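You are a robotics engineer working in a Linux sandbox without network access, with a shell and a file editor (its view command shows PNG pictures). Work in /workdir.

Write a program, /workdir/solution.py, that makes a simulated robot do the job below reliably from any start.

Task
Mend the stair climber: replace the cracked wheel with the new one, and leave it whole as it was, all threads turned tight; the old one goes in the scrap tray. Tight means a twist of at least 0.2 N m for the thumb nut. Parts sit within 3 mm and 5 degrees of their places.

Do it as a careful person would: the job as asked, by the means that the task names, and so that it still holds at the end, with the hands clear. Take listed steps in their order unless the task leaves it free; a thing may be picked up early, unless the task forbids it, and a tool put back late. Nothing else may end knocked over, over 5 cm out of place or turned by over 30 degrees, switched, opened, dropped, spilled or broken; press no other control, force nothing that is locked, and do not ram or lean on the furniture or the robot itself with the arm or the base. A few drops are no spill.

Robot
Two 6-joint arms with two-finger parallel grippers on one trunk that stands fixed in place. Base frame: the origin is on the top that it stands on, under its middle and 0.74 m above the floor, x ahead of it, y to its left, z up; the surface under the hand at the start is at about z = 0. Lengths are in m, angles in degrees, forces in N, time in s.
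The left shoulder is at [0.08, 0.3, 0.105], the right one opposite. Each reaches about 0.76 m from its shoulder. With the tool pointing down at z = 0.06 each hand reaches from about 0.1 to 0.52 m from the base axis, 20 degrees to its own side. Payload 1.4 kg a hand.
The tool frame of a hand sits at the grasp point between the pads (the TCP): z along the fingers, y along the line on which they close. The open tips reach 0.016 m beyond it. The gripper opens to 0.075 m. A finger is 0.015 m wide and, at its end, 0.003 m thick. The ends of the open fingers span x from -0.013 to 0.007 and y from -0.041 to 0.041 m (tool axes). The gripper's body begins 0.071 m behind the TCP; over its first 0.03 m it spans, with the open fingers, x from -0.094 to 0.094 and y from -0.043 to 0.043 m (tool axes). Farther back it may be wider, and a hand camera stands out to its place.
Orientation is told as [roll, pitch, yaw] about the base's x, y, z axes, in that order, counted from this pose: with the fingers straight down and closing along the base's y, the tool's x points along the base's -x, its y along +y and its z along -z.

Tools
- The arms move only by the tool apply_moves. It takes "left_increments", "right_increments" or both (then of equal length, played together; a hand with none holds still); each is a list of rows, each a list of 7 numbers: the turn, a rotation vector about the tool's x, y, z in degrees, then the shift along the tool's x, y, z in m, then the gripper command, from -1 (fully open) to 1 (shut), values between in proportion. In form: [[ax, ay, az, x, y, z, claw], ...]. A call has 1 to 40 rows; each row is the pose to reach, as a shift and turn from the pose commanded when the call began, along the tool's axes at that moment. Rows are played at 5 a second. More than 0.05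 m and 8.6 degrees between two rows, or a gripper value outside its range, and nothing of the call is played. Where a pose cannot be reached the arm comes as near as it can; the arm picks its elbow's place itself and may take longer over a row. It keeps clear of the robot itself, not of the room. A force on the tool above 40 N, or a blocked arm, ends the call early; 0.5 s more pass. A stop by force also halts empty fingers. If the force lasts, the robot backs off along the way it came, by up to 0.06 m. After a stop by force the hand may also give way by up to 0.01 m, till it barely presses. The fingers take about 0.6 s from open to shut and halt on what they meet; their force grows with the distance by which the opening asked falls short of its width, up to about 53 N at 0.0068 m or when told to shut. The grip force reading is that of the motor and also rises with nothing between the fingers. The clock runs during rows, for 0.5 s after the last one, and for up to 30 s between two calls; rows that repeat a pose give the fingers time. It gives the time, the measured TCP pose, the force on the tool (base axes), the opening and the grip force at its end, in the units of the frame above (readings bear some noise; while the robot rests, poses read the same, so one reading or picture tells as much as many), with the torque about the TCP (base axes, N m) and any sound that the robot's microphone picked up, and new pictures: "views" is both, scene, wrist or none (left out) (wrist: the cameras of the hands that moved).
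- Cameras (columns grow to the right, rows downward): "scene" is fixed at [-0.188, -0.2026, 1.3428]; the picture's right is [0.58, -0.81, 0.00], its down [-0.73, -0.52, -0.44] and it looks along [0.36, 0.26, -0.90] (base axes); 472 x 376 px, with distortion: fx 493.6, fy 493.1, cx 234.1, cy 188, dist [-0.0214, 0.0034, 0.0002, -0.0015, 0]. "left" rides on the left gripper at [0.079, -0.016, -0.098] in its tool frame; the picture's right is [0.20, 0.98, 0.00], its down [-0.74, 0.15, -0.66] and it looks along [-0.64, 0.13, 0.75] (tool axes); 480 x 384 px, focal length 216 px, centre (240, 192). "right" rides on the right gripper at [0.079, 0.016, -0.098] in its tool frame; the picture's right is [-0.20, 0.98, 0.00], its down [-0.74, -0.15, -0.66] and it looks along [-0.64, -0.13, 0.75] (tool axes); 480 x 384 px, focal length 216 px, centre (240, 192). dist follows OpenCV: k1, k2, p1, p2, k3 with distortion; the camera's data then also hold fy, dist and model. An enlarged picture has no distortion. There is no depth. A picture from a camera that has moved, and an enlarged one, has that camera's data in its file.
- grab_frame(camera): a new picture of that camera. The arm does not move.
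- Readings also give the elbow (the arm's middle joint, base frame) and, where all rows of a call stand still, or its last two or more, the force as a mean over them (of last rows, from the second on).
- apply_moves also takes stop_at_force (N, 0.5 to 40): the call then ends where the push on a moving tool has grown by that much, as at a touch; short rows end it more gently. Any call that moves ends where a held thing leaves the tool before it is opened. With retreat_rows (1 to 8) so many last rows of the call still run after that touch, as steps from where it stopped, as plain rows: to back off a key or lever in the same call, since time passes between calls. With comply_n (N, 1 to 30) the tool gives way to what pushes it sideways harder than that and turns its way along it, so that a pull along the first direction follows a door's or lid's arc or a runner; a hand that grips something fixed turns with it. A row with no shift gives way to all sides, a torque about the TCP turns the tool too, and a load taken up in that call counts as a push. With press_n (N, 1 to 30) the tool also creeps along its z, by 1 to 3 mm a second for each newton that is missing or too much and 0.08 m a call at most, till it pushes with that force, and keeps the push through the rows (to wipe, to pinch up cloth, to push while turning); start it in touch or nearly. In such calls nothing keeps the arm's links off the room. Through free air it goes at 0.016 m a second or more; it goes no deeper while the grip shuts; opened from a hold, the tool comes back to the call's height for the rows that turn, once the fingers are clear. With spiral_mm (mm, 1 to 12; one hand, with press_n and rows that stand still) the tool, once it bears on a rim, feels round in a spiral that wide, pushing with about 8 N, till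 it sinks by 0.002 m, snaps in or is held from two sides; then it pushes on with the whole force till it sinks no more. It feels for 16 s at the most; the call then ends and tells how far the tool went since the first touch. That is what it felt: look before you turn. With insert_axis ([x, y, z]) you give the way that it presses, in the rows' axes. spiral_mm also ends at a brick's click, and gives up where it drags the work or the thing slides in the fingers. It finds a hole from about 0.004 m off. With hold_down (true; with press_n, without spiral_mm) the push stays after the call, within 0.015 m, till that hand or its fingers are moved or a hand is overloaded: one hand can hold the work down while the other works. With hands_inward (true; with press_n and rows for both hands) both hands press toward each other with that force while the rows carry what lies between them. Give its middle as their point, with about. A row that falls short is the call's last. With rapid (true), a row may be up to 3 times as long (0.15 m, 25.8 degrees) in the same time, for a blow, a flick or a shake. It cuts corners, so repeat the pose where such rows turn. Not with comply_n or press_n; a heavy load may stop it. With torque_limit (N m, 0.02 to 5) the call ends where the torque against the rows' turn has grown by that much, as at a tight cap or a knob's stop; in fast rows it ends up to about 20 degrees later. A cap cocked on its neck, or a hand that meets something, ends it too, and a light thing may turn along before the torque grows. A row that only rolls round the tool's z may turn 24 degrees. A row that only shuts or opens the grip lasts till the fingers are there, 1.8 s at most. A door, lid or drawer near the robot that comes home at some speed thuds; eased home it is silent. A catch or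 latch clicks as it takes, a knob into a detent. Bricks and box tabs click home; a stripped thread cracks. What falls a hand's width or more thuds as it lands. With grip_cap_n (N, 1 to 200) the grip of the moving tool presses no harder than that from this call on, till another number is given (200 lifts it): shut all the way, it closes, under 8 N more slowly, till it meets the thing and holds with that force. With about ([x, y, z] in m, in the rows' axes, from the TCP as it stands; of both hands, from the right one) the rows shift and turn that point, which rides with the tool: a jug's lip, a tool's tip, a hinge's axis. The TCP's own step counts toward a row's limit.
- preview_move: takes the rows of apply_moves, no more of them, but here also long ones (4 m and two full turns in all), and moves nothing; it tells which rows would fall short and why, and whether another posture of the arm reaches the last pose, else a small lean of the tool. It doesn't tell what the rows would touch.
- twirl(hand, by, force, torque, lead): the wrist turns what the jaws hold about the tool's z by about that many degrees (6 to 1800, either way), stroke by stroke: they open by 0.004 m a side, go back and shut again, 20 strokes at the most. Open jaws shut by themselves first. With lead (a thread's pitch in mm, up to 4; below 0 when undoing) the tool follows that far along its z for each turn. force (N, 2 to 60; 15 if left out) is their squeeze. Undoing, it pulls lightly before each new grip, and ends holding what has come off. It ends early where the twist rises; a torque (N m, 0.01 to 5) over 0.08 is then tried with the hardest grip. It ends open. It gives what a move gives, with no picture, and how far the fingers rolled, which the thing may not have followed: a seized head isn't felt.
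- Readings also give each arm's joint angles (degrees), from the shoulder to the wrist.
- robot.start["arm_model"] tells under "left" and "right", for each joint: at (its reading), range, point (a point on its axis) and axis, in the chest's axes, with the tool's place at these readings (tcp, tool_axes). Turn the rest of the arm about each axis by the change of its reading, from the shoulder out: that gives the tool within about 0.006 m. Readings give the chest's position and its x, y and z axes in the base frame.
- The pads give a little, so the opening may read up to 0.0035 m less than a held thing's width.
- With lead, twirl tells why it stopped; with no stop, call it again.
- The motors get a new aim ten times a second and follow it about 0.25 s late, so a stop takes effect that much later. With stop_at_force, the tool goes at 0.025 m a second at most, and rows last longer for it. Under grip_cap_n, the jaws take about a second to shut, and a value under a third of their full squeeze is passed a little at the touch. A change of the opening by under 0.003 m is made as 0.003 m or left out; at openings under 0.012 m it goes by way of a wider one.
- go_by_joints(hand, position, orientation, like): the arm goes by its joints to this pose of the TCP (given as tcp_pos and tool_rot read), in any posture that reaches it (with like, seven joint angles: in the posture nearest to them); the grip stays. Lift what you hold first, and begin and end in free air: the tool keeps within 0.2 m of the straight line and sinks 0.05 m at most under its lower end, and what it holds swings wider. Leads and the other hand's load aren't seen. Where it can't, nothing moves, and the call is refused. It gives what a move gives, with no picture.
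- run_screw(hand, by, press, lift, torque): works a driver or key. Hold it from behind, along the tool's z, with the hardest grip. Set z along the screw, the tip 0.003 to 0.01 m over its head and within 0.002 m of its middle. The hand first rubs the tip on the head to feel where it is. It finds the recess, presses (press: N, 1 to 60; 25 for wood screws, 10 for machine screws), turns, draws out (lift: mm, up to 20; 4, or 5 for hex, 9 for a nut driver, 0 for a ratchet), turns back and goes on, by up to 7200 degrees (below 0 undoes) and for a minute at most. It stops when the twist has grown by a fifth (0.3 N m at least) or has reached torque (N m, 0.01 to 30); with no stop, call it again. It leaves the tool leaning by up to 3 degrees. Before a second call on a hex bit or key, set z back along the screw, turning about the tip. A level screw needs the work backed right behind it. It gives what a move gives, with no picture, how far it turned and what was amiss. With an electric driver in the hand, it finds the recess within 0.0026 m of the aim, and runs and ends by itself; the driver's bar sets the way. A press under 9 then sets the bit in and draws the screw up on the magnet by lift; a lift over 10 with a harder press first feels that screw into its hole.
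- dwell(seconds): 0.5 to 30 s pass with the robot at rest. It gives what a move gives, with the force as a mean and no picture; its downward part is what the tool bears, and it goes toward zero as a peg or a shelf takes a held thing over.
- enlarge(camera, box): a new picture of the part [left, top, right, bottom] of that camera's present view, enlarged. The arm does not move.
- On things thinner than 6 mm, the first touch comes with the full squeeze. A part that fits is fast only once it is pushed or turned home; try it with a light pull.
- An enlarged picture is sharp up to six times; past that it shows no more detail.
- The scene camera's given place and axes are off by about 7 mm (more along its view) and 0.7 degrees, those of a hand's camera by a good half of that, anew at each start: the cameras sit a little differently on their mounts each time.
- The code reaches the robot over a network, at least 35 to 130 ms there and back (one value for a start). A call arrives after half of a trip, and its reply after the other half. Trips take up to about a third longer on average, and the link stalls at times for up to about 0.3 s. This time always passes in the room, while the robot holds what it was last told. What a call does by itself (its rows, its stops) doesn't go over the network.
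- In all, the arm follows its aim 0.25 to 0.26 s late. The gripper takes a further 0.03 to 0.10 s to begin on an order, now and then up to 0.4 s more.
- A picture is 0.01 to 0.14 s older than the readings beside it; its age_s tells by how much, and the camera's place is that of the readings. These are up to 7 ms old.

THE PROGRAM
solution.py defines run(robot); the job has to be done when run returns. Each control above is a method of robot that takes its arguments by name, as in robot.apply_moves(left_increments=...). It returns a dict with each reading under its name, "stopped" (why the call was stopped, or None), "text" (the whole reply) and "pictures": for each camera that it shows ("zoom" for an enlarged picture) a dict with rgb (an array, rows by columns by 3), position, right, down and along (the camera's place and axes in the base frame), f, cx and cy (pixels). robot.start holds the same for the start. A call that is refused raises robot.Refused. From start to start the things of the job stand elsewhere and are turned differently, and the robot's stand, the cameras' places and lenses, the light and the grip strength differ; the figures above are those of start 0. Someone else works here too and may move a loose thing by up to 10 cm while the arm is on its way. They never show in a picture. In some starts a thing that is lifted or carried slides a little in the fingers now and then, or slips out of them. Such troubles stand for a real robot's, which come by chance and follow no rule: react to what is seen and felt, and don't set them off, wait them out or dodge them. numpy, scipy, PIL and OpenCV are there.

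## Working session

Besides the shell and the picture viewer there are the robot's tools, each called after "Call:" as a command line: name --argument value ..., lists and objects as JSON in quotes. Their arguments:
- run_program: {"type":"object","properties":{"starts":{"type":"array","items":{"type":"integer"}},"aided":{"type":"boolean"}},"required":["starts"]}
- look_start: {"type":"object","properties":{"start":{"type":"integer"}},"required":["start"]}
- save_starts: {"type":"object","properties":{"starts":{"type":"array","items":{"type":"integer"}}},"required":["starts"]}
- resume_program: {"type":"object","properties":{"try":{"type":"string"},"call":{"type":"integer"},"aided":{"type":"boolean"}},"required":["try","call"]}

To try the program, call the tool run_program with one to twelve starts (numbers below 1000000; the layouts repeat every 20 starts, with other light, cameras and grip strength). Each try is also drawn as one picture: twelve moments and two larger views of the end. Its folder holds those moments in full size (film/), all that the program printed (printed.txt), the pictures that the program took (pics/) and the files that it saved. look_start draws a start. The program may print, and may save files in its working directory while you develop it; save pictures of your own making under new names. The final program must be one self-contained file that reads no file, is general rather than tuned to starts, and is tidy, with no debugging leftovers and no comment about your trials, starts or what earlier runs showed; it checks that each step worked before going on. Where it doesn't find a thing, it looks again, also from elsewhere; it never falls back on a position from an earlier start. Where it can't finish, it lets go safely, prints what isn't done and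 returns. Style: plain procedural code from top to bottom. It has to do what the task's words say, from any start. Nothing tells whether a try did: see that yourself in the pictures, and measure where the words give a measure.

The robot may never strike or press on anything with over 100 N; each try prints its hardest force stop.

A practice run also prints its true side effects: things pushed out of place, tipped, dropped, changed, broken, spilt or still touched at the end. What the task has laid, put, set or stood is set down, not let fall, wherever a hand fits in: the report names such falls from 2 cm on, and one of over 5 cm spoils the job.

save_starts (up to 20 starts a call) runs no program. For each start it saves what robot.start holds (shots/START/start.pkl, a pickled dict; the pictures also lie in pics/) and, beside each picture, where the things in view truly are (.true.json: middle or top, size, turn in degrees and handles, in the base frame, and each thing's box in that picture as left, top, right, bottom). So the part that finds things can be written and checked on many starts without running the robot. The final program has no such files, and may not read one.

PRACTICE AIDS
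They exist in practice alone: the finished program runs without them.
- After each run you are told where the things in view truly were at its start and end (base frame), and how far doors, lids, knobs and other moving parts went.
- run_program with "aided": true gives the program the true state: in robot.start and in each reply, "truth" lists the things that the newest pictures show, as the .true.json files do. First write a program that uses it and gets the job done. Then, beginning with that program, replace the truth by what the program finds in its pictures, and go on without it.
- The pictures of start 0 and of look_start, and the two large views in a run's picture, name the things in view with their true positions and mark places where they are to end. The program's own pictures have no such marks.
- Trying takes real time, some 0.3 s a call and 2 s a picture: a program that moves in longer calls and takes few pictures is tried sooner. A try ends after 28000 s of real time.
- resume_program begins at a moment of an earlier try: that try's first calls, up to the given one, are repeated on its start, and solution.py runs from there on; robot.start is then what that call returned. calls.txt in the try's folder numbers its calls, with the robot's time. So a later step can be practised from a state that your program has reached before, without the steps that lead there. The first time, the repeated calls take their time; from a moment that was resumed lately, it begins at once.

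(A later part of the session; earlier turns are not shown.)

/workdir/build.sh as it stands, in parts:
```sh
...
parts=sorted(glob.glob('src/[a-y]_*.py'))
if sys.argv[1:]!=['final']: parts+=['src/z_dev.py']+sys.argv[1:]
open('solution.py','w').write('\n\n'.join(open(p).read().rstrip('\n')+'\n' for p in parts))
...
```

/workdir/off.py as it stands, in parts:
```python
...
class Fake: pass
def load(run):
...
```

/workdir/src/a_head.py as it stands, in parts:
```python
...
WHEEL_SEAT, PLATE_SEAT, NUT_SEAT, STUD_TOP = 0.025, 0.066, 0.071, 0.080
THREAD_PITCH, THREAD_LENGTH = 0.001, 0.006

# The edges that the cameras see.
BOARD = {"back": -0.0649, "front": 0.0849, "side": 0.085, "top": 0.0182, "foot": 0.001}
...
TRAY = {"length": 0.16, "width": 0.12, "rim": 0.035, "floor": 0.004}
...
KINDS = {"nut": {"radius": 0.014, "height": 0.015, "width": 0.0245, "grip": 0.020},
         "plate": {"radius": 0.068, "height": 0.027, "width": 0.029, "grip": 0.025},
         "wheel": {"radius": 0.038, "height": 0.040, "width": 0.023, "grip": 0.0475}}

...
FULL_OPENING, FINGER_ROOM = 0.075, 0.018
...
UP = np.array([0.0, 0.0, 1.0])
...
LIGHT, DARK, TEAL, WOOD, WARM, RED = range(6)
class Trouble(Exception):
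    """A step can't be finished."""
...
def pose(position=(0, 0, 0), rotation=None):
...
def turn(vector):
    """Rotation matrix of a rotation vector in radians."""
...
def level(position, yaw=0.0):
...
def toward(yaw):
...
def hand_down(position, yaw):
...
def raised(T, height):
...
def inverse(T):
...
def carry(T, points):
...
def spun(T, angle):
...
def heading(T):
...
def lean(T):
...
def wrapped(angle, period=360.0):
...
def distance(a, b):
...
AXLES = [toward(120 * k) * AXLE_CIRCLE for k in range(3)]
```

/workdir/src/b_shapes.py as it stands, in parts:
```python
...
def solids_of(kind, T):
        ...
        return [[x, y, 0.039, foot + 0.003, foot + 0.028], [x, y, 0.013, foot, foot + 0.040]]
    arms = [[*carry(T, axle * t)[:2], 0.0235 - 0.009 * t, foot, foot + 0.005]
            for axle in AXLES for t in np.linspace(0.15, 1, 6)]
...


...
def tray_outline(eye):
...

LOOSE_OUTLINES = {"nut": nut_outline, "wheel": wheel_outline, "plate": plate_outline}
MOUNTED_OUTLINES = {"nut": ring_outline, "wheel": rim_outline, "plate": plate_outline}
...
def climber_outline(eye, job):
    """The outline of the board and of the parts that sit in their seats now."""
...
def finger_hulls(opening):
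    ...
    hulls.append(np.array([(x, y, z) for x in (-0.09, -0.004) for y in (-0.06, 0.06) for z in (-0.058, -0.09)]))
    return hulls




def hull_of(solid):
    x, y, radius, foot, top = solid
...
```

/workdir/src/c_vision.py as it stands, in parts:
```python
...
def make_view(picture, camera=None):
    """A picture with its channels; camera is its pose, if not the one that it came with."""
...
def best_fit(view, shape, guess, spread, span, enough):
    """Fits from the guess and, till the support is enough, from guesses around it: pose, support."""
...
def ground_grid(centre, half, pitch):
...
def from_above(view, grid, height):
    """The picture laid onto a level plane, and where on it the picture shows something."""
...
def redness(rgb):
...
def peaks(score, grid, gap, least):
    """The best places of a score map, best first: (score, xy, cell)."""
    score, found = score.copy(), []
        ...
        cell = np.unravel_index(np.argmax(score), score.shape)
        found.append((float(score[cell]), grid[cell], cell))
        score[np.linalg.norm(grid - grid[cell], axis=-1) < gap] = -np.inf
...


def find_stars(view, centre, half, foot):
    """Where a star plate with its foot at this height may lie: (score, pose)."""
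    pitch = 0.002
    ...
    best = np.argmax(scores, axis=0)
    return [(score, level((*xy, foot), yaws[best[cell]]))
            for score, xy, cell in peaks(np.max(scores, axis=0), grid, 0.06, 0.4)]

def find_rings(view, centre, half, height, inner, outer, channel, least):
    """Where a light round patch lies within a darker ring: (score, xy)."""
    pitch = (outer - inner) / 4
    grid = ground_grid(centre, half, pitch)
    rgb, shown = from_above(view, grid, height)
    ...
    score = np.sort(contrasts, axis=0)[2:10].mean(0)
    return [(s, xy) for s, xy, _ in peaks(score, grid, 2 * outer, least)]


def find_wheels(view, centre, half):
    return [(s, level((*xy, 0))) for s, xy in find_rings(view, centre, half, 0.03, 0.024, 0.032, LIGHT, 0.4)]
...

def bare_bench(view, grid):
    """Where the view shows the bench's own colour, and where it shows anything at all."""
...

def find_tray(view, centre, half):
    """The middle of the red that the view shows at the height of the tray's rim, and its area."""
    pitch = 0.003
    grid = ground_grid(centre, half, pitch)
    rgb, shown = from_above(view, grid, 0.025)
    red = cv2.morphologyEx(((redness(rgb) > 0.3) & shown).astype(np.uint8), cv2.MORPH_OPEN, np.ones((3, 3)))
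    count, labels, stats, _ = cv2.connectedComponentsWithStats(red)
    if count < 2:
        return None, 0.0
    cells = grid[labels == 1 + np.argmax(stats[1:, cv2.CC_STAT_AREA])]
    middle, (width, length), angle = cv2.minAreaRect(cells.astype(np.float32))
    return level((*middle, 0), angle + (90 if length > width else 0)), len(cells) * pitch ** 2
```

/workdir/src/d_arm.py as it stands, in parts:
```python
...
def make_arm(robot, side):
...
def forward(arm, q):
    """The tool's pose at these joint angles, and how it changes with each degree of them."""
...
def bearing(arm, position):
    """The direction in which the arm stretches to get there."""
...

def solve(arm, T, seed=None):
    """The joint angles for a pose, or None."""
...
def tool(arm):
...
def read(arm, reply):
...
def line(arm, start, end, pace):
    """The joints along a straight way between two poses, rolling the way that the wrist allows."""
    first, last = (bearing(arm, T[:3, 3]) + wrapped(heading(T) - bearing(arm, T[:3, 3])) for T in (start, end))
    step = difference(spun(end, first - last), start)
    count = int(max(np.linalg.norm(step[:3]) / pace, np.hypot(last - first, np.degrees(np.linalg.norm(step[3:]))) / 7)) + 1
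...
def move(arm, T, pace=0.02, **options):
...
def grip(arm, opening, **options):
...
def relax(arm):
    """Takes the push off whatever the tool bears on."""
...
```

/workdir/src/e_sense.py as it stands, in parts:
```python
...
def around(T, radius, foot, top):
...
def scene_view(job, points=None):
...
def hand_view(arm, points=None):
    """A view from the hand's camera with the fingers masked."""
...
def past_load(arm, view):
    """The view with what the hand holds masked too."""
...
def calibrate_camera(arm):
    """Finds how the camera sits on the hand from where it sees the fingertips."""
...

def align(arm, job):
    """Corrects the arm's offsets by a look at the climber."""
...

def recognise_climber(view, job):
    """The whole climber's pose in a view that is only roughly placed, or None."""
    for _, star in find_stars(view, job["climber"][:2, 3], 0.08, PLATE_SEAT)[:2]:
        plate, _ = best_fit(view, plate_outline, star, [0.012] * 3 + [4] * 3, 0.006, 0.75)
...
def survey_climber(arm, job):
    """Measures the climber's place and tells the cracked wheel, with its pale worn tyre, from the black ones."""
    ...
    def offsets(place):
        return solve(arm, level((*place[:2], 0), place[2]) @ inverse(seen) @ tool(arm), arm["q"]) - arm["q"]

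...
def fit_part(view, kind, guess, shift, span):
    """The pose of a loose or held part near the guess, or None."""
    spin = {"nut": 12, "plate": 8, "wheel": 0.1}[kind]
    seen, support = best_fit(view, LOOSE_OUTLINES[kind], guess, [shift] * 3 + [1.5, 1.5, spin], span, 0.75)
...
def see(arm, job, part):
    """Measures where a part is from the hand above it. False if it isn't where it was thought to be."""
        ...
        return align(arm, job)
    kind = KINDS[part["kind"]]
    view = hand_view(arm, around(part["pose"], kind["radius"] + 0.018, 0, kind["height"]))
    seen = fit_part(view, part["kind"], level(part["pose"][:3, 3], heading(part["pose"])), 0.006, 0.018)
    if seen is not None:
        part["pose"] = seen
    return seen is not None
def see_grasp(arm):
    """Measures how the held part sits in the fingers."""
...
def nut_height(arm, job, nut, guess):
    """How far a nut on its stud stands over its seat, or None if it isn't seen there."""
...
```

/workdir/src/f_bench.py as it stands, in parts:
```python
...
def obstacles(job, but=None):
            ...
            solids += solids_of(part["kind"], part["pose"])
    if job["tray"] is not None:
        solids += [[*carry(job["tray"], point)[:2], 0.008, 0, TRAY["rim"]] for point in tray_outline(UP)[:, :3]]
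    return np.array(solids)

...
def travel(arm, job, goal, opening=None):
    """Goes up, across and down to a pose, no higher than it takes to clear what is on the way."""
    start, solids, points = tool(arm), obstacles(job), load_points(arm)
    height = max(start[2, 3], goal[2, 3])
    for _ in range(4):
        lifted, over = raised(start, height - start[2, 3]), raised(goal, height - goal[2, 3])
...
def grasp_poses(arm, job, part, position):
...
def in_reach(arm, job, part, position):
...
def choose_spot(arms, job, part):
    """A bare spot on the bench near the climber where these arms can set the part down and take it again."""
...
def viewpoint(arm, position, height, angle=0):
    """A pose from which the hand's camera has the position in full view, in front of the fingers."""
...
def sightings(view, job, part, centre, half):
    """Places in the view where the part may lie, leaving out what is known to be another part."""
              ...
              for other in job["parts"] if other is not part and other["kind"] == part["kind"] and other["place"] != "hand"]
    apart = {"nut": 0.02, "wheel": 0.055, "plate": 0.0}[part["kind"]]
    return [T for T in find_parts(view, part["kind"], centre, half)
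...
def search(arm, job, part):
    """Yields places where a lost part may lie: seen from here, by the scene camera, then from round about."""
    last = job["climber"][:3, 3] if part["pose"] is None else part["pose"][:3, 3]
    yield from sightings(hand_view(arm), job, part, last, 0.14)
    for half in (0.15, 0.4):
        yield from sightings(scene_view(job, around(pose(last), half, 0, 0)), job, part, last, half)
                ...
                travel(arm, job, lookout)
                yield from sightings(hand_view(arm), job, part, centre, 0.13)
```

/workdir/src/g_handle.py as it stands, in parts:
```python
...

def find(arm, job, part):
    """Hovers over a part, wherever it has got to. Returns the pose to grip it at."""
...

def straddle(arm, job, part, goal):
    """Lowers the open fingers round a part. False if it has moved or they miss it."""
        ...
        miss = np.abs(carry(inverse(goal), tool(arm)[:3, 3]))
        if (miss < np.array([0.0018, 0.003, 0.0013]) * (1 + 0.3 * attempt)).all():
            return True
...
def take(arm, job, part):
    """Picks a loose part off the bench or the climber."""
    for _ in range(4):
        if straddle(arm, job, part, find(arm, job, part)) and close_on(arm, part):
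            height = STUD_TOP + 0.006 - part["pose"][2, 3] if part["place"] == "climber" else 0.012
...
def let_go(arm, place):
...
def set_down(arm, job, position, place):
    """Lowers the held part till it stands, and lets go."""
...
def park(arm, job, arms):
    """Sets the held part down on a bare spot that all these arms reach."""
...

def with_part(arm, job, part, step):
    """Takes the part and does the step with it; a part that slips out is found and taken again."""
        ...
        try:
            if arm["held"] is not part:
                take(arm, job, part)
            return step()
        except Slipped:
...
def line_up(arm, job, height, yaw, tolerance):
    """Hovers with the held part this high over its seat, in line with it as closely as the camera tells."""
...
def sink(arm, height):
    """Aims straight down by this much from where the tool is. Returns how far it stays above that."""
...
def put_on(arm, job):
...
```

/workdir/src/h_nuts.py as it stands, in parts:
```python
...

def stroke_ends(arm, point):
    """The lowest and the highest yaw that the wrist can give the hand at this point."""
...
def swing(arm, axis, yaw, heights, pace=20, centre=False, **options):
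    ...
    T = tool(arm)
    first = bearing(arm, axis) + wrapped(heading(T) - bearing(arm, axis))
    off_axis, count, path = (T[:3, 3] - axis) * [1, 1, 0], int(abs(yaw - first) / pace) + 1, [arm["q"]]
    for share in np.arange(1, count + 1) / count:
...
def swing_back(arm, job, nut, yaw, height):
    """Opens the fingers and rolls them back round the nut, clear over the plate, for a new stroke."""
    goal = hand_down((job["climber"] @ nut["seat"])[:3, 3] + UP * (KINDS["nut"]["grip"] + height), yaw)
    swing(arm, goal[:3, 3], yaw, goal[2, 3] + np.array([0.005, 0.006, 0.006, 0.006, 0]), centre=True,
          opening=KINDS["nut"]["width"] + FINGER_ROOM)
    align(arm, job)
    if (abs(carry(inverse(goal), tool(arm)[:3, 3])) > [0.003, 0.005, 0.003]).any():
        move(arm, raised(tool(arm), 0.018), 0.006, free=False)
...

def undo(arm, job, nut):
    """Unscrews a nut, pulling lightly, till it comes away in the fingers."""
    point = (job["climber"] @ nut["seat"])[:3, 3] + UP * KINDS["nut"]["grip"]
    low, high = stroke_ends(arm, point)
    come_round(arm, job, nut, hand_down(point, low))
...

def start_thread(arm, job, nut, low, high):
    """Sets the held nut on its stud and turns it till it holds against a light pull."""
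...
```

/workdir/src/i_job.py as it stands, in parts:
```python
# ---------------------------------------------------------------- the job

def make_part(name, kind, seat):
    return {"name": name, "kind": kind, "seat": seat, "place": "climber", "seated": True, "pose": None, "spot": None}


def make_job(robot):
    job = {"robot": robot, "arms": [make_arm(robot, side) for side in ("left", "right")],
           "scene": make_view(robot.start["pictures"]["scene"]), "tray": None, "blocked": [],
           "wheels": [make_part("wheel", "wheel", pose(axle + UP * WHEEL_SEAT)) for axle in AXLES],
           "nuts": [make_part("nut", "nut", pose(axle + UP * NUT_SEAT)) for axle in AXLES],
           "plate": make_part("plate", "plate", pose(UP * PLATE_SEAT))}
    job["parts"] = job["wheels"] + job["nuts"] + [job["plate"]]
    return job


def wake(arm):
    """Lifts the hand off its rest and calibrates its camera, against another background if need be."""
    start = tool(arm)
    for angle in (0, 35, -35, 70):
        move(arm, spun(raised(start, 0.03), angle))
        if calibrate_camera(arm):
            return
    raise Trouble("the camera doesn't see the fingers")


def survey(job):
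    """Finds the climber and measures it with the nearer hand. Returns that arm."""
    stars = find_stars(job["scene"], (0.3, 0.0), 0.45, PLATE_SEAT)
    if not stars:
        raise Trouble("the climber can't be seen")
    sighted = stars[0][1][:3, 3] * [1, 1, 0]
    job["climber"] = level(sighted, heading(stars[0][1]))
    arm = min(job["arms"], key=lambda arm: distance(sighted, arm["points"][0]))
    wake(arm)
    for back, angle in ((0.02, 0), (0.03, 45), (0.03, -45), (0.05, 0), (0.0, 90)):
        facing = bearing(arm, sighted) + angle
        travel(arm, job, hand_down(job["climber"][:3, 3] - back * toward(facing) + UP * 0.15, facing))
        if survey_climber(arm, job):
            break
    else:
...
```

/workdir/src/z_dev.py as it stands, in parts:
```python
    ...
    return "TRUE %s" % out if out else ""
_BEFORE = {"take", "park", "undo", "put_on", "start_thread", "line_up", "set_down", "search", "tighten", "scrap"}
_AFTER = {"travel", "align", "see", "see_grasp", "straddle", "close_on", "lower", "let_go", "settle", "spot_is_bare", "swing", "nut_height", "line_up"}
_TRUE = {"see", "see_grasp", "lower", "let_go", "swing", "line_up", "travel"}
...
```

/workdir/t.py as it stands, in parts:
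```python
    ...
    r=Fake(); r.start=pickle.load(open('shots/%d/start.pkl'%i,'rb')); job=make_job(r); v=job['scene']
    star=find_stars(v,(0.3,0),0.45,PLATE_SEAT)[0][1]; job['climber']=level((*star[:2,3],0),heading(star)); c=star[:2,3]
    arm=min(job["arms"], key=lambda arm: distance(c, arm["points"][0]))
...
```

View /workdir/tmp/m.png

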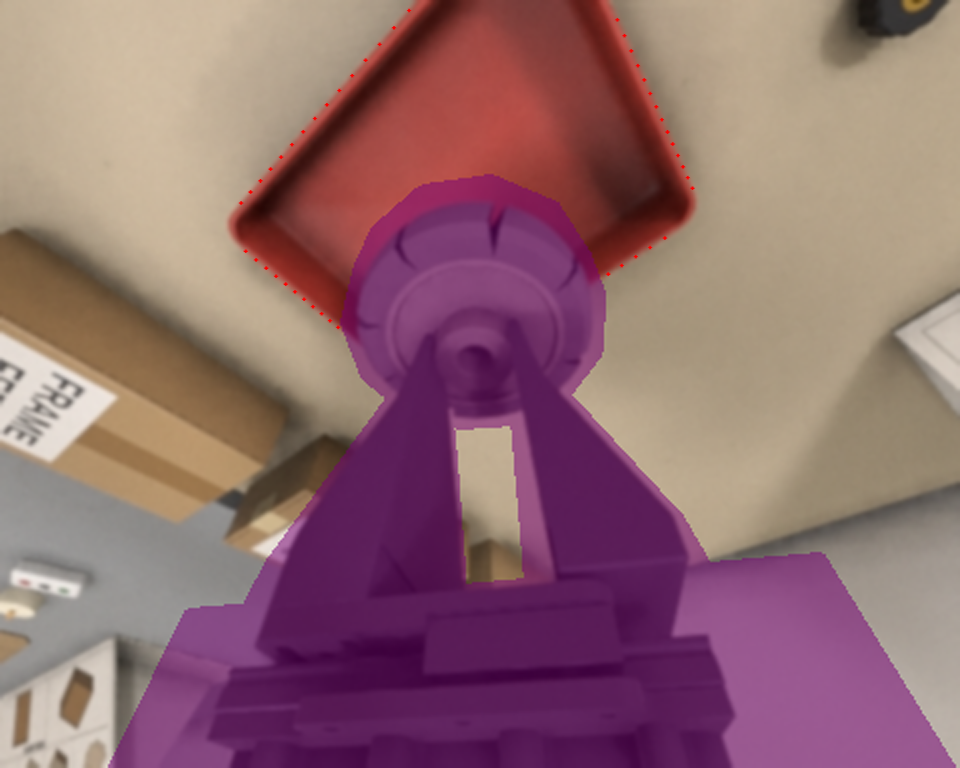

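```bash
cd /workdir && python3 - <<'P'
def sub(path,*pairs):
    s=open(path).read()
    for a,b in pairs:
        if isinstance(a,tuple):
            i=s.index(a[0]); j=s.index(a[1],i) if a[1] else len(s); s=s[:i]+b+s[j:]
        else:
            assert s.count(a)==1,(path,a,s.count(a)); s=s.replace(a,b)
    open(path,'w').write(s)
open('ed.py','w').write('''def sub(path,*pairs):
    s=open(path).read()
    for a,b in pairs:
        if isinstance(a,tuple):
            i=s.index(a[0]); j=s.index(a[1],i) if a[1] else len(s); s=s[:i]+b+s[j:]
        else:
            assert s.count(a)==1,(path,a,s.count(a)); s=s.replace(a,b)
    open(path,'w').write(s)
''')
sub('src/a_head.py',
 ('THREAD_PITCH, THREAD_LENGTH = 0.001, 0.006\n','THREAD_PITCH, THREAD_LENGTH = 0.001, 0.006\nTIGHT = 0.45  # N m beyond the wrist\'s own friction; the task asks for 0.2\n'),
 ('''"width": 0.023, "grip": 0.0475}}''','''"width": 0.023, "grip": 0.0475},
         "tray": {"radius": 0.1, "height": 0.035}}'''))
sub('src/b_shapes.py',
 ('''    arms = [[*carry(T, axle * t)''','''    if kind == "tray":
        return [[*point[:2], 0.008, foot, foot + TRAY["rim"]] for point in carry(T, tray_outline(UP)[:, :3])]
    arms = [[*carry(T, axle * t)'''),
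 ('"wheel": wheel_outline, "plate": plate_outline}','"wheel": wheel_outline, "plate": plate_outline, "tray": tray_outline}'),
 ('    return hulls\n\n\n\n\n','    return hulls\n\n\n'))
sub('src/c_vision.py',
 (('def find_wheels','def bare_bench'),'''def find_tray(view, centre, half):
    """The middle of the largest patch of red, if that is large enough."""
    pitch = 0.003
    grid = ground_grid(centre, half, pitch)
    rgb, shown = from_above(view, grid, 0.025)
    red = cv2.morphologyEx(((redness(rgb) > 0.3) & shown).astype(np.uint8), cv2.MORPH_OPEN, np.ones((3, 3)))
    count, labels, stats, _ = cv2.connectedComponentsWithStats(red)
    if count < 2 or stats[1:, cv2.CC_STAT_AREA].max() * pitch ** 2 < 0.002:
        return []
    cells = grid[labels == 1 + np.argmax(stats[1:, cv2.CC_STAT_AREA])]
    middle, (width, length), angle = cv2.minAreaRect(cells.astype(np.float32))
    return [level((*middle, 0), angle + (90 if length > width else 0) + across) for across in (0, 90)]


def find_parts(view, kind, centre, half):
    """Where a thing of this kind may lie on the bench, best first."""
    if kind == "tray":
        return find_tray(view, centre, half)
    if kind == "plate":
        return find_stars(view, centre, half, 0.0)
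    if kind == "wheel":
        return find_rings(view, centre, half, 0.03, 0.024, 0.032, LIGHT, 0.4)
    return find_rings(view, centre, half, 0.015, 0.0044, 0.009, WARM, 0.3)


'''),
 (('def find_tray(view, centre, half):\n    """The middle of the red that',None),''),
 ('best first: (score, xy, cell)."""','best first, as cells of the grid."""'),
 ('found.append((float(score[cell]), grid[cell], cell))','found.append(cell)'),
 ('may lie: (score, pose)."""','may lie, best first."""'),
 (('    return [(score, level((*xy, foot)','\n\n\ndef find_rings'),'    return [level((*grid[cell], foot), yaws[best[cell]]) for cell in peaks(np.max(scores, axis=0), grid, 0.06, 0.4)]'),
 ('within a darker ring: (score, xy)."""','within a darker ring, best first."""'),
 ('    return [(s, xy) for s, xy, _ in peaks(score, grid, 2 * outer, least)]','    return [level((*grid[cell], 0)) for cell in peaks(score, grid, 2 * outer, least)]'))
sub('src/e_sense.py',
 ('for _, star in find_stars','for star in find_stars'),
 ('''    spin = {"nut": 12, "plate": 8, "wheel": 0.1}[kind]''','''    spin = {"nut": 12, "plate": 8, "tray": 8, "wheel": 0.1}[kind]'''),
 (('    kind = KINDS[part["kind"]]\n    view = hand_view(arm, around(part','    if seen is not None:\n        part["pose"]'),'''    radius, height = KINDS[part["kind"]]["radius"], KINDS[part["kind"]]["height"]
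    span, guess = max(0.018, 0.35 * radius), level(part["pose"][:3, 3], heading(part["pose"]))
    view = past_load(arm, hand_view(arm, around(guess, radius + span, 0, height)))
    seen = fit_part(view, part["kind"], guess, span / 3, span)
'''),
 (('def align(','def recognise_climber'),'''def offsets_for(arm, climber, seen):
    """The joint offsets at which the climber, seen at one pose, would be seen at the other."""
    return solve(arm, climber @ inverse(seen) @ tool(arm), arm["q"]) - arm["q"]


def align(arm, job):
    """Corrects the arm's offsets by a look at the climber."""
    view = past_load(arm, hand_view(arm, around(job["climber"], 0.095, 0.02, 0.07)))
    for shift, angle, span in ((0.004, 1.5, 0.008), (0.012, 4, 0.025), (0.02, 5, 0.05)):
        seen, support = best_fit(view, lambda eye: climber_outline(eye, job), job["climber"],
                                 [shift] * 3 + [angle] * 3, span, 0.65)
        if support > 0.5:
            arm["offset"] = offsets_for(arm, job["climber"], seen)
            return True
    return False


'''),
 ('''        return solve(arm, level((*place[:2], 0), place[2]) @ inverse(seen) @ tool(arm), arm["q"]) - arm["q"]''','''        return offsets_for(arm, level((*place[:2], 0), place[2]), seen)'''))
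sub('src/f_bench.py',
 (('    if job["tray"] is not None:','    return np.array(solids)'),''),
 ('''    height = max(start[2, 3], goal[2, 3])
''','''    if distance(start[:3, 3], goal[:3, 3]) > 0.04:
        # A loose thing may have been moved anywhere.
        solids = np.vstack([solids, [0, 0, 1, 0, KINDS["wheel"]["height"]]])
    height = max(start[2, 3], goal[2, 3])
'''),
 ('"plate": 0.0}[part["kind"]]','"plate": 0.0, "tray": 0.0}[part["kind"]]'),
 ('yield from sightings(hand_view(arm), job, part, last, 0.14)','yield from sightings(past_load(arm, hand_view(arm)), job, part, last, 0.2)'),
 ('for half in (0.15, 0.4):','for half in (0.2, 0.5):'),
 ('yield from sightings(hand_view(arm), job, part, centre, 0.13)','yield from sightings(past_load(arm, hand_view(arm)), job, part, centre, 0.16)'))
sub('src/g_handle.py',
 (('def find(arm','def straddle'),'''def over_tray(arm, job, tray):
    """Brings the hand over the tray and measures it. Returns its pose, or None."""
    travel(arm, job, viewpoint(arm, tray["pose"][:3, 3], 0.125))
    return tray["pose"] if see(arm, job, tray) else None


def find(arm, job, part, hover):
    """Hovers over a thing, wherever it has got to. Returns what hover gives."""
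    if part["place"] == "climber":
        part["pose"] = job["climber"] @ part["seat"]
    last = part["pose"]
    found = None if last is None else hover(arm, job, part)
    if found is None and part["place"] == "bench":
        for place in search(arm, job, part):
            if part["kind"] == "plate":
                place = spun(place, 120 * round(wrapped(heading(last) - heading(place)) / 120))
            part["pose"] = place
            found = hover(arm, job, part)
            if found is not None:
                break
            part["pose"] = last
    if found is None:
        raise Trouble("the " + part["name"] + " can't be found within reach")
    return found


'''),
 ('np.array([0.0018, 0.003, 0.0013])','np.array([0.002, 0.003, 0.002])'),
 ('find(arm, job, part)) and','find(arm, job, part, hover_over)) and'),
 ('def with_part(','''def scrap(arm, job):
    """Sets the held wheel down in the scrap tray or, if that is too far, where the other arm gets at it."""
    wheel, tray = arm["held"], job["tray"]
    if tray["pose"] is None or in_reach(arm, job, wheel, tray["pose"][:3, 3]):
        find(arm, job, tray, over_tray)
    if in_reach(arm, job, wheel, tray["pose"][:3, 3]):
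        set_down(arm, job, tray["pose"][:3, 3] + UP * TRAY["floor"], "tray")
        x, y, z = carry(inverse(tray["pose"]), wheel["pose"][:3, 3])
        if abs(x) > TRAY["length"] / 2 or abs(y) > TRAY["width"] / 2 or z > TRAY["rim"] / 2:
            wheel["place"] = "bench"
    else:
        park(arm, job, job["arms"])


def with_part('''))
sub('src/h_nuts.py',
 ('np.array([0.005, 0.006, 0.006, 0.006, 0])','np.array([0.006, 0.006, 0.006, 0.005, 0.001])'),
 ('> [0.003, 0.005, 0.003]).any()','> [0.0035, 0.005, 0.0035]).any()'),
 ('def stroke_ends(arm, point):','''def grip_point(job, nut):
    """Where the TCP is when the fingers hold the nut on its seat."""
    return (job["climber"] @ nut["seat"])[:3, 3] + UP * KINDS["nut"]["grip"]


def stroke_ends(arm, point):'''),
 ('hand_down((job["climber"] @ nut["seat"])[:3, 3] + UP * (KINDS["nut"]["grip"] + height), yaw)','hand_down(grip_point(job, nut) + UP * height, yaw)'),
 ('    point = (job["climber"] @ nut["seat"])[:3, 3] + UP * KINDS["nut"]["grip"]\n    low','    point = grip_point(job, nut)\n    low'),
 ('''    first = bearing(arm, axis) + wrapped(heading(T) - bearing(arm, axis))
''','''    first = roll(arm, T)
'''),
 (('def start_thread',None),'''def start_thread(arm, job):
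    """Sets the held nut on its stud and turns it till it holds against a light pull."""
    nut = arm["held"]
    point = grip_point(job, nut)
    low, high = stroke_ends(arm, point)
    for _ in range(10):
        if lean(arm["grasp"]) > 4:
            park(arm, job, [arm])
            take(arm, job, nut)
        goal = line_up(arm, job, STUD_TOP + 0.003 - NUT_SEAT, high, 0.00045)
        z = goal[2, 3] + THREAD_LENGTH
        sink(arm, tool(arm)[2, 3] - z + 0.004)
        align(arm, job)
        if tool(arm)[2, 3] < z + 0.0018:
            swing(arm, point, low, (z - 0.004, z - 0.004), pace=10)
            before = tool(arm)[2, 3]
            move(arm, raised(tool(arm), 0.008), 0.004, free=False)
            if tool(arm)[2, 3] - before < 0.003:
                let_go(arm, "climber")
                return
        move(arm, raised(tool(arm), 0.01), 0.004, free=False)
        see_grasp(arm)
    raise Trouble("a nut doesn't catch its thread")


def twist(arm):
    return arm["reply"][arm["side"] + "_moment"][2]


def wring(arm, point, low, torque):
    """Turns a nut that bears on its seat in small steps. True once the wrist feels this torque."""
    for _ in range(12):
        yaw = roll(arm, tool(arm)) - 8
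        if yaw < low:
            break
        swing(arm, point, yaw, [tool(arm)[2, 3]], pace=4)
        if twist(arm) > torque:
            return True
    return False


def tighten(arm, job, nut):
    """Runs a started nut down and turns it tight. False if it binds or stays above its seat."""
    point = grip_point(job, nut)
    low, high = stroke_ends(arm, point)
    height, friction, tight = THREAD_LENGTH - THREAD_PITCH * (high - low) / 360, [0.05], False
    for _ in range(18):
        swing_back(arm, job, nut, high, height)
        seen = nut_height(arm, job, nut, height)
        height = max(0.0, height if seen is None else seen)
        stroke = THREAD_PITCH * (high - low) / 360
        brisk = seen is not None and height > stroke + 0.0003
        heights = point[2] + np.array([height, max(0.0, height - stroke)])
        if swing(arm, point, low, heights, pace=20 if brisk else 6, opening=0.0, torque_limit=0.3):
            tight = wring(arm, point, low, TIGHT + min(np.median(friction), 0.2))
            if tight:
                break
        else:
            friction.append(twist(arm))
            height = heights[1] - point[2]
    relax(arm)
    grip(arm, KINDS["nut"]["width"] + FINGER_ROOM)
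    align(arm, job)
    seen = nut_height(arm, job, nut, 0.0)
    move(arm, raised(tool(arm), 0.025), 0.008, free=False)
    nut["seated"] = tight and (height if seen is None else seen) < 0.0008
    return nut["seated"]


def screw_on(arm, job, nut):
    for _ in range(3):
        with_part(arm, job, nut, lambda: start_thread(arm, job))
        if tighten(arm, job, nut):
            return
        undo(arm, job, nut)
    raise Trouble("a nut doesn't go tight on its seat")
'''))
sub('src/d_arm.py',
 ('def solve(','''def roll(arm, T):
    """A tool pose's yaw, counted on from the bearing as the wrist has to turn."""
    return bearing(arm, T[:3, 3]) + wrapped(heading(T) - bearing(arm, T[:3, 3]))


def solve('''),
 ('''    first, last = (bearing(arm, T[:3, 3]) + wrapped(heading(T) - bearing(arm, T[:3, 3])) for T in (start, end))
''','''    first, last = roll(arm, start), roll(arm, end)
'''))
open('src/i_job.py','w').write('''# ---------------------------------------------------------------- the job

def make_part(name, kind, seat=None, place="climber"):
    return {"name": name, "kind": kind, "seat": seat, "place": place, "seated": True, "pose": None, "spot": None}


def make_job(robot):
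    job = {"robot": robot, "arms": [make_arm(robot, side) for side in ("left", "right")],
           "scene": make_view(robot.start["pictures"]["scene"]), "blocked": [], "cracked": None,
           "wheels": [make_part("wheel", "wheel", pose(axle + UP * WHEEL_SEAT)) for axle in AXLES],
           "nuts": [make_part("nut", "nut", pose(axle + UP * NUT_SEAT)) for axle in AXLES],
           "plate": make_part("plate", "plate", pose(UP * PLATE_SEAT)),
           "spare": make_part("new wheel", "wheel", place="bench"),
           "tray": make_part("scrap tray", "tray", place="bench")}
    job["parts"] = job["wheels"] + job["nuts"] + [job["plate"], job["spare"], job["tray"]]
    return job


def wake(arm):
    """Lifts the hand off its rest and calibrates its camera, against another background if need be."""
    start = tool(arm)
    for angle in (0, 35, -35, 70):
        move(arm, spun(raised(start, 0.03), angle))
        if calibrate_camera(arm):
            return
    raise Trouble("the camera doesn't see the fingers")


def retire(arm, job):
    """Takes the hand back to where it began, clear of everything."""
    move(arm, raised(tool(arm), 0.02), 0.01, free=False)
    travel(arm, job, raised(forward(arm, arm["rest"] + arm["offset"])[0], 0.03))


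def survey(job):
    """Finds the climber and measures it with the nearer hand. Returns that arm."""
    stars = find_stars(job["scene"], (0.3, 0.0), 0.45, PLATE_SEAT)
    if not stars:
        raise Trouble("the climber can't be seen")
    sighted = stars[0][:3, 3] * [1, 1, 0]
    job["climber"] = level(sighted, heading(stars[0]))
    arm = min(job["arms"], key=lambda arm: distance(sighted, arm["points"][0]))
    wake(arm)
    for back, angle in ((0.02, 0), (0.03, 45), (0.03, -45), (0.05, 0), (0.0, 90)):
        facing = bearing(arm, sighted) + angle
        travel(arm, job, hand_down(job["climber"][:3, 3] - back * toward(facing) + UP * 0.15, facing))
        if survey_climber(arm, job):
            break
    else:
        raise Trouble("the climber's cracked wheel can't be made out")
    # The scene camera is off by much the same for everything on the bench.
    job["scene"]["camera"] = pose(job["climber"][:3, 3] - sighted) @ job["scene"]["camera"]
    job["spare"]["seat"] = job["cracked"]["seat"]
    return arm


def survey_bench(arm, job):
    """Finds the new wheel, the tray, and bare spots for the parts that come off."""
    views, centre = [scene_view(job), job["scene"], hand_view(arm)], job["climber"][:2, 3]
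    job["grid"] = ground_grid(centre, 0.36, 0.01)
    job["bare"] = np.any([bare_bench(view, job["grid"])[0] for view in views], axis=0)
    for thing, half in ((job["spare"], 0.35), (job["tray"], 0.55)):
        seen = [T for view in views[:2] for T in sightings(view, job, thing, centre, half)]
        thing["pose"] = seen[0] if seen else None
    for part in [job["plate"]] + job["nuts"]:
        part["spot"] = choose_spot([arm], job, part)


def call_in(arm, job):
    """Readies the second arm and sets its offsets by the climber."""
    wake(arm)
    for angle in (0, 30, -30):
        travel(arm, job, viewpoint(arm, job["climber"][:3, 3], 0.15, angle))
        seen = recognise_climber(hand_view(arm, around(job["climber"], 0.13, 0.02, 0.07)), job)
        if seen is not None:
            arm["offset"] = offsets_for(arm, job["climber"], seen)
            return


def mend(job):
    arm = survey(job)
    survey_bench(arm, job)
    for nut in job["nuts"]:
        with_part(arm, job, nut, lambda: park(arm, job, [arm]))
    with_part(arm, job, job["plate"], lambda: park(arm, job, [arm]))
    with_part(arm, job, job["cracked"], lambda: scrap(arm, job))
    with_part(arm, job, job["spare"], lambda: put_on(arm, job))
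    with_part(arm, job, job["plate"], lambda: put_on(arm, job))
    for nut in job["nuts"]:
        screw_on(arm, job, nut)
    retire(arm, job)
    if job["cracked"]["place"] != "tray":
        arm = min(job["arms"], key=lambda arm: distance(job["tray"]["pose"][:3, 3], arm["points"][0]))
        if not arm["calibrated"]:
            call_in(arm, job)
        with_part(arm, job, job["cracked"], lambda: scrap(arm, job))
        retire(arm, job)


def stand_down(arm, job):
    """Sets down what the hand holds and takes the hand away."""
    try:
        if arm["held"]:
            park(arm, job, [arm])
        grip(arm, max(arm["opening"], KINDS["plate"]["width"] + FINGER_ROOM))
        retire(arm, job)
    except (Trouble, Slipped, job["robot"].Refused) as trouble:
        print("The", arm["side"], "hand couldn't be taken away:", trouble)


def not_done(job):
    checks = [(job["cracked"] is not None and job["cracked"]["place"] == "tray", "the cracked wheel isn't in the tray"),
              (job["spare"]["place"] == "climber", "the new wheel isn't on"),
              (job["plate"]["place"] == "climber", "the plate isn't back on"),
              (all(nut["seated"] for nut in job["nuts"]), "not all nuts are tight")]
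    return [text for done, text in checks if not done]


def run(robot):
    job = make_job(robot)
    try:
        mend(job)
    except (Trouble, Slipped, robot.Refused) as trouble:
        print("Stopped:", trouble)
        for arm in job["arms"]:
            if arm["calibrated"]:
                stand_down(arm, job)
    print("Not done: " + "; ".join(not_done(job)) if not_done(job) else "The stair climber is mended.")
''')
sub('src/g_handle.py',
 ('''            if arm["held"] is not part:
                take(arm, job, part)
''','''            if part["kind"] == "nut" and part["place"] == "climber":
                undo(arm, job, part)
            elif arm["held"] is not part:
                take(arm, job, part)
'''))
sub('src/h_nuts.py',('''            return
        undo(arm, job, nut)
    raise Trouble("a nut doesn't go tight''','''            return
    raise Trouble("a nut doesn't go tight'''))
sub('src/z_dev.py',('''"tighten", "scrap"}''','''"tighten", "scrap", "call_in", "retire", "stand_down"}'''),('''"nut_height", "line_up"}''','''"nut_height", "line_up", "wring", "tighten", "in_reach_"}'''))
open('exp/full.py','w').write('''_run, _make_job = run, make_job
def make_job(robot):
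    _JOB[0] = _make_job(robot); return _JOB[0]
_with_part = with_part
def with_part(arm, job, part, step):
    if _LOG[-1][0] == "apply_moves": checkpoint("%d" % _N[0], job=job, arm=arm)
    return _with_part(arm, job, part, step)
def run(robot):
    try: _run(Spy(robot))
    finally: dump()
''')
P
./build.sh exp/full.py; python3 -m pyflakes solution.py 2>/dev/null | head; sed -i 's/find_stars(v,(0.3,0),0.45,PLATE_SEAT)\[0\]\[1\]/find_stars(v,(0.3,0),0.45,PLATE_SEAT)[0]/' t.py; cat > t2.py <<'P'
from off import *
for i in (0,13,4):
    r=Fake(); r.start=pickle.load(open('shots/%d/start.pkl'%i,'rb')); job=make_job(r); v=job['scene']
    star=find_stars(v,(0.3,0),0.45,PLATE_SEAT)[0]; job['climber']=level((*star[:2,3],0),heading(star)); c=star[:2,3]
    arm=min(job["arms"], key=lambda arm: distance(c, arm["points"][0])); job['cracked']=job['wheels'][2]; job['spare']['seat']=job['cracked']['seat']
    job['grid']=ground_grid(c,0.36,0.01); job['bare']=bare_bench(v,job['grid'])[0]
    for th,h in ((job['spare'],0.35),(job['tray'],0.55)): th['pose']=sightings(v,job,th,c,h)[0]; print(th['pose'][:3,3])
    for part in [job["plate"]] + job["nuts"]: part["spot"] = choose_spot([arm], job, part); print('spot',part['spot'])
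    print(in_reach(arm,job,job['cracked'],job['tray']['pose'][:3,3]),[c for c,_ in grasp_poses(arm,job,job['cracked'],job['tray']['pose'][:3,3])][:1], [c for c,_ in grasp_poses(arm,job,job['spare'],job['spare']['pose'][:3,3])][:1])
    if i!=4: print('ferry',choose_spot(job['arms'],job,job['cracked']))
P
python3 t2.py
```

```text
[0.15 0.1  0.  ]
[ 0.33 -0.12  0.  ]
spot [ 0.15 -0.04  0.  ]
spot [0.24 0.09 0.  ]
spot [0.22 0.15 0.  ]
spot [0.31 0.05 0.  ]
True [np.float64(7.032931645717416)] [np.float64(3.0643179257674078e-06)]Traceback (most recent call last):
  File "/workdir/t2.py", line 10, in <module>
    if i!=4: print('ferry',choose_spot(job['arms'],job,job['cracked']))
                           ~~~~~~~~~~~^^^^^^^^^^^^^^^^^^^^^^^^^^^^^^^^
  File "<string>", line 106, in choose_spot
off.Trouble: there is no room on the bench for the wheel
```

```bash
cd /workdir && sed -i 's/for i in (0,13,4)/for i in (13,4)/' t2.py && python3 t2.py
```

```text
[ 0.42 -0.02  0.  ]
[ 0.49 -0.22  0.  ]
spot [0.08 0.13 0.  ]
spot [ 0.14 -0.06  0.  ]
spot [ 0.19 -0.09  0.  ]
spot [ 0.23 -0.13  0.  ]
False [np.float64(79.5000001920895)] [np.float64(1.5000000289791309)]
ferry [ 0.1  -0.13  0.  ]
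[ 0.26 -0.28  0.  ]
[ 0.31 -0.44  0.  ]
spot [ 0.13 -0.09  0.  ]
spot [0.22 0.01 0.  ]
spot [ 0.36 -0.28  0.  ]
spot [ 0.21 -0.17  0.  ]
True [np.float64(9.447085270766498e-08)] [np.float64(1.4850876444639988e-08)]
```

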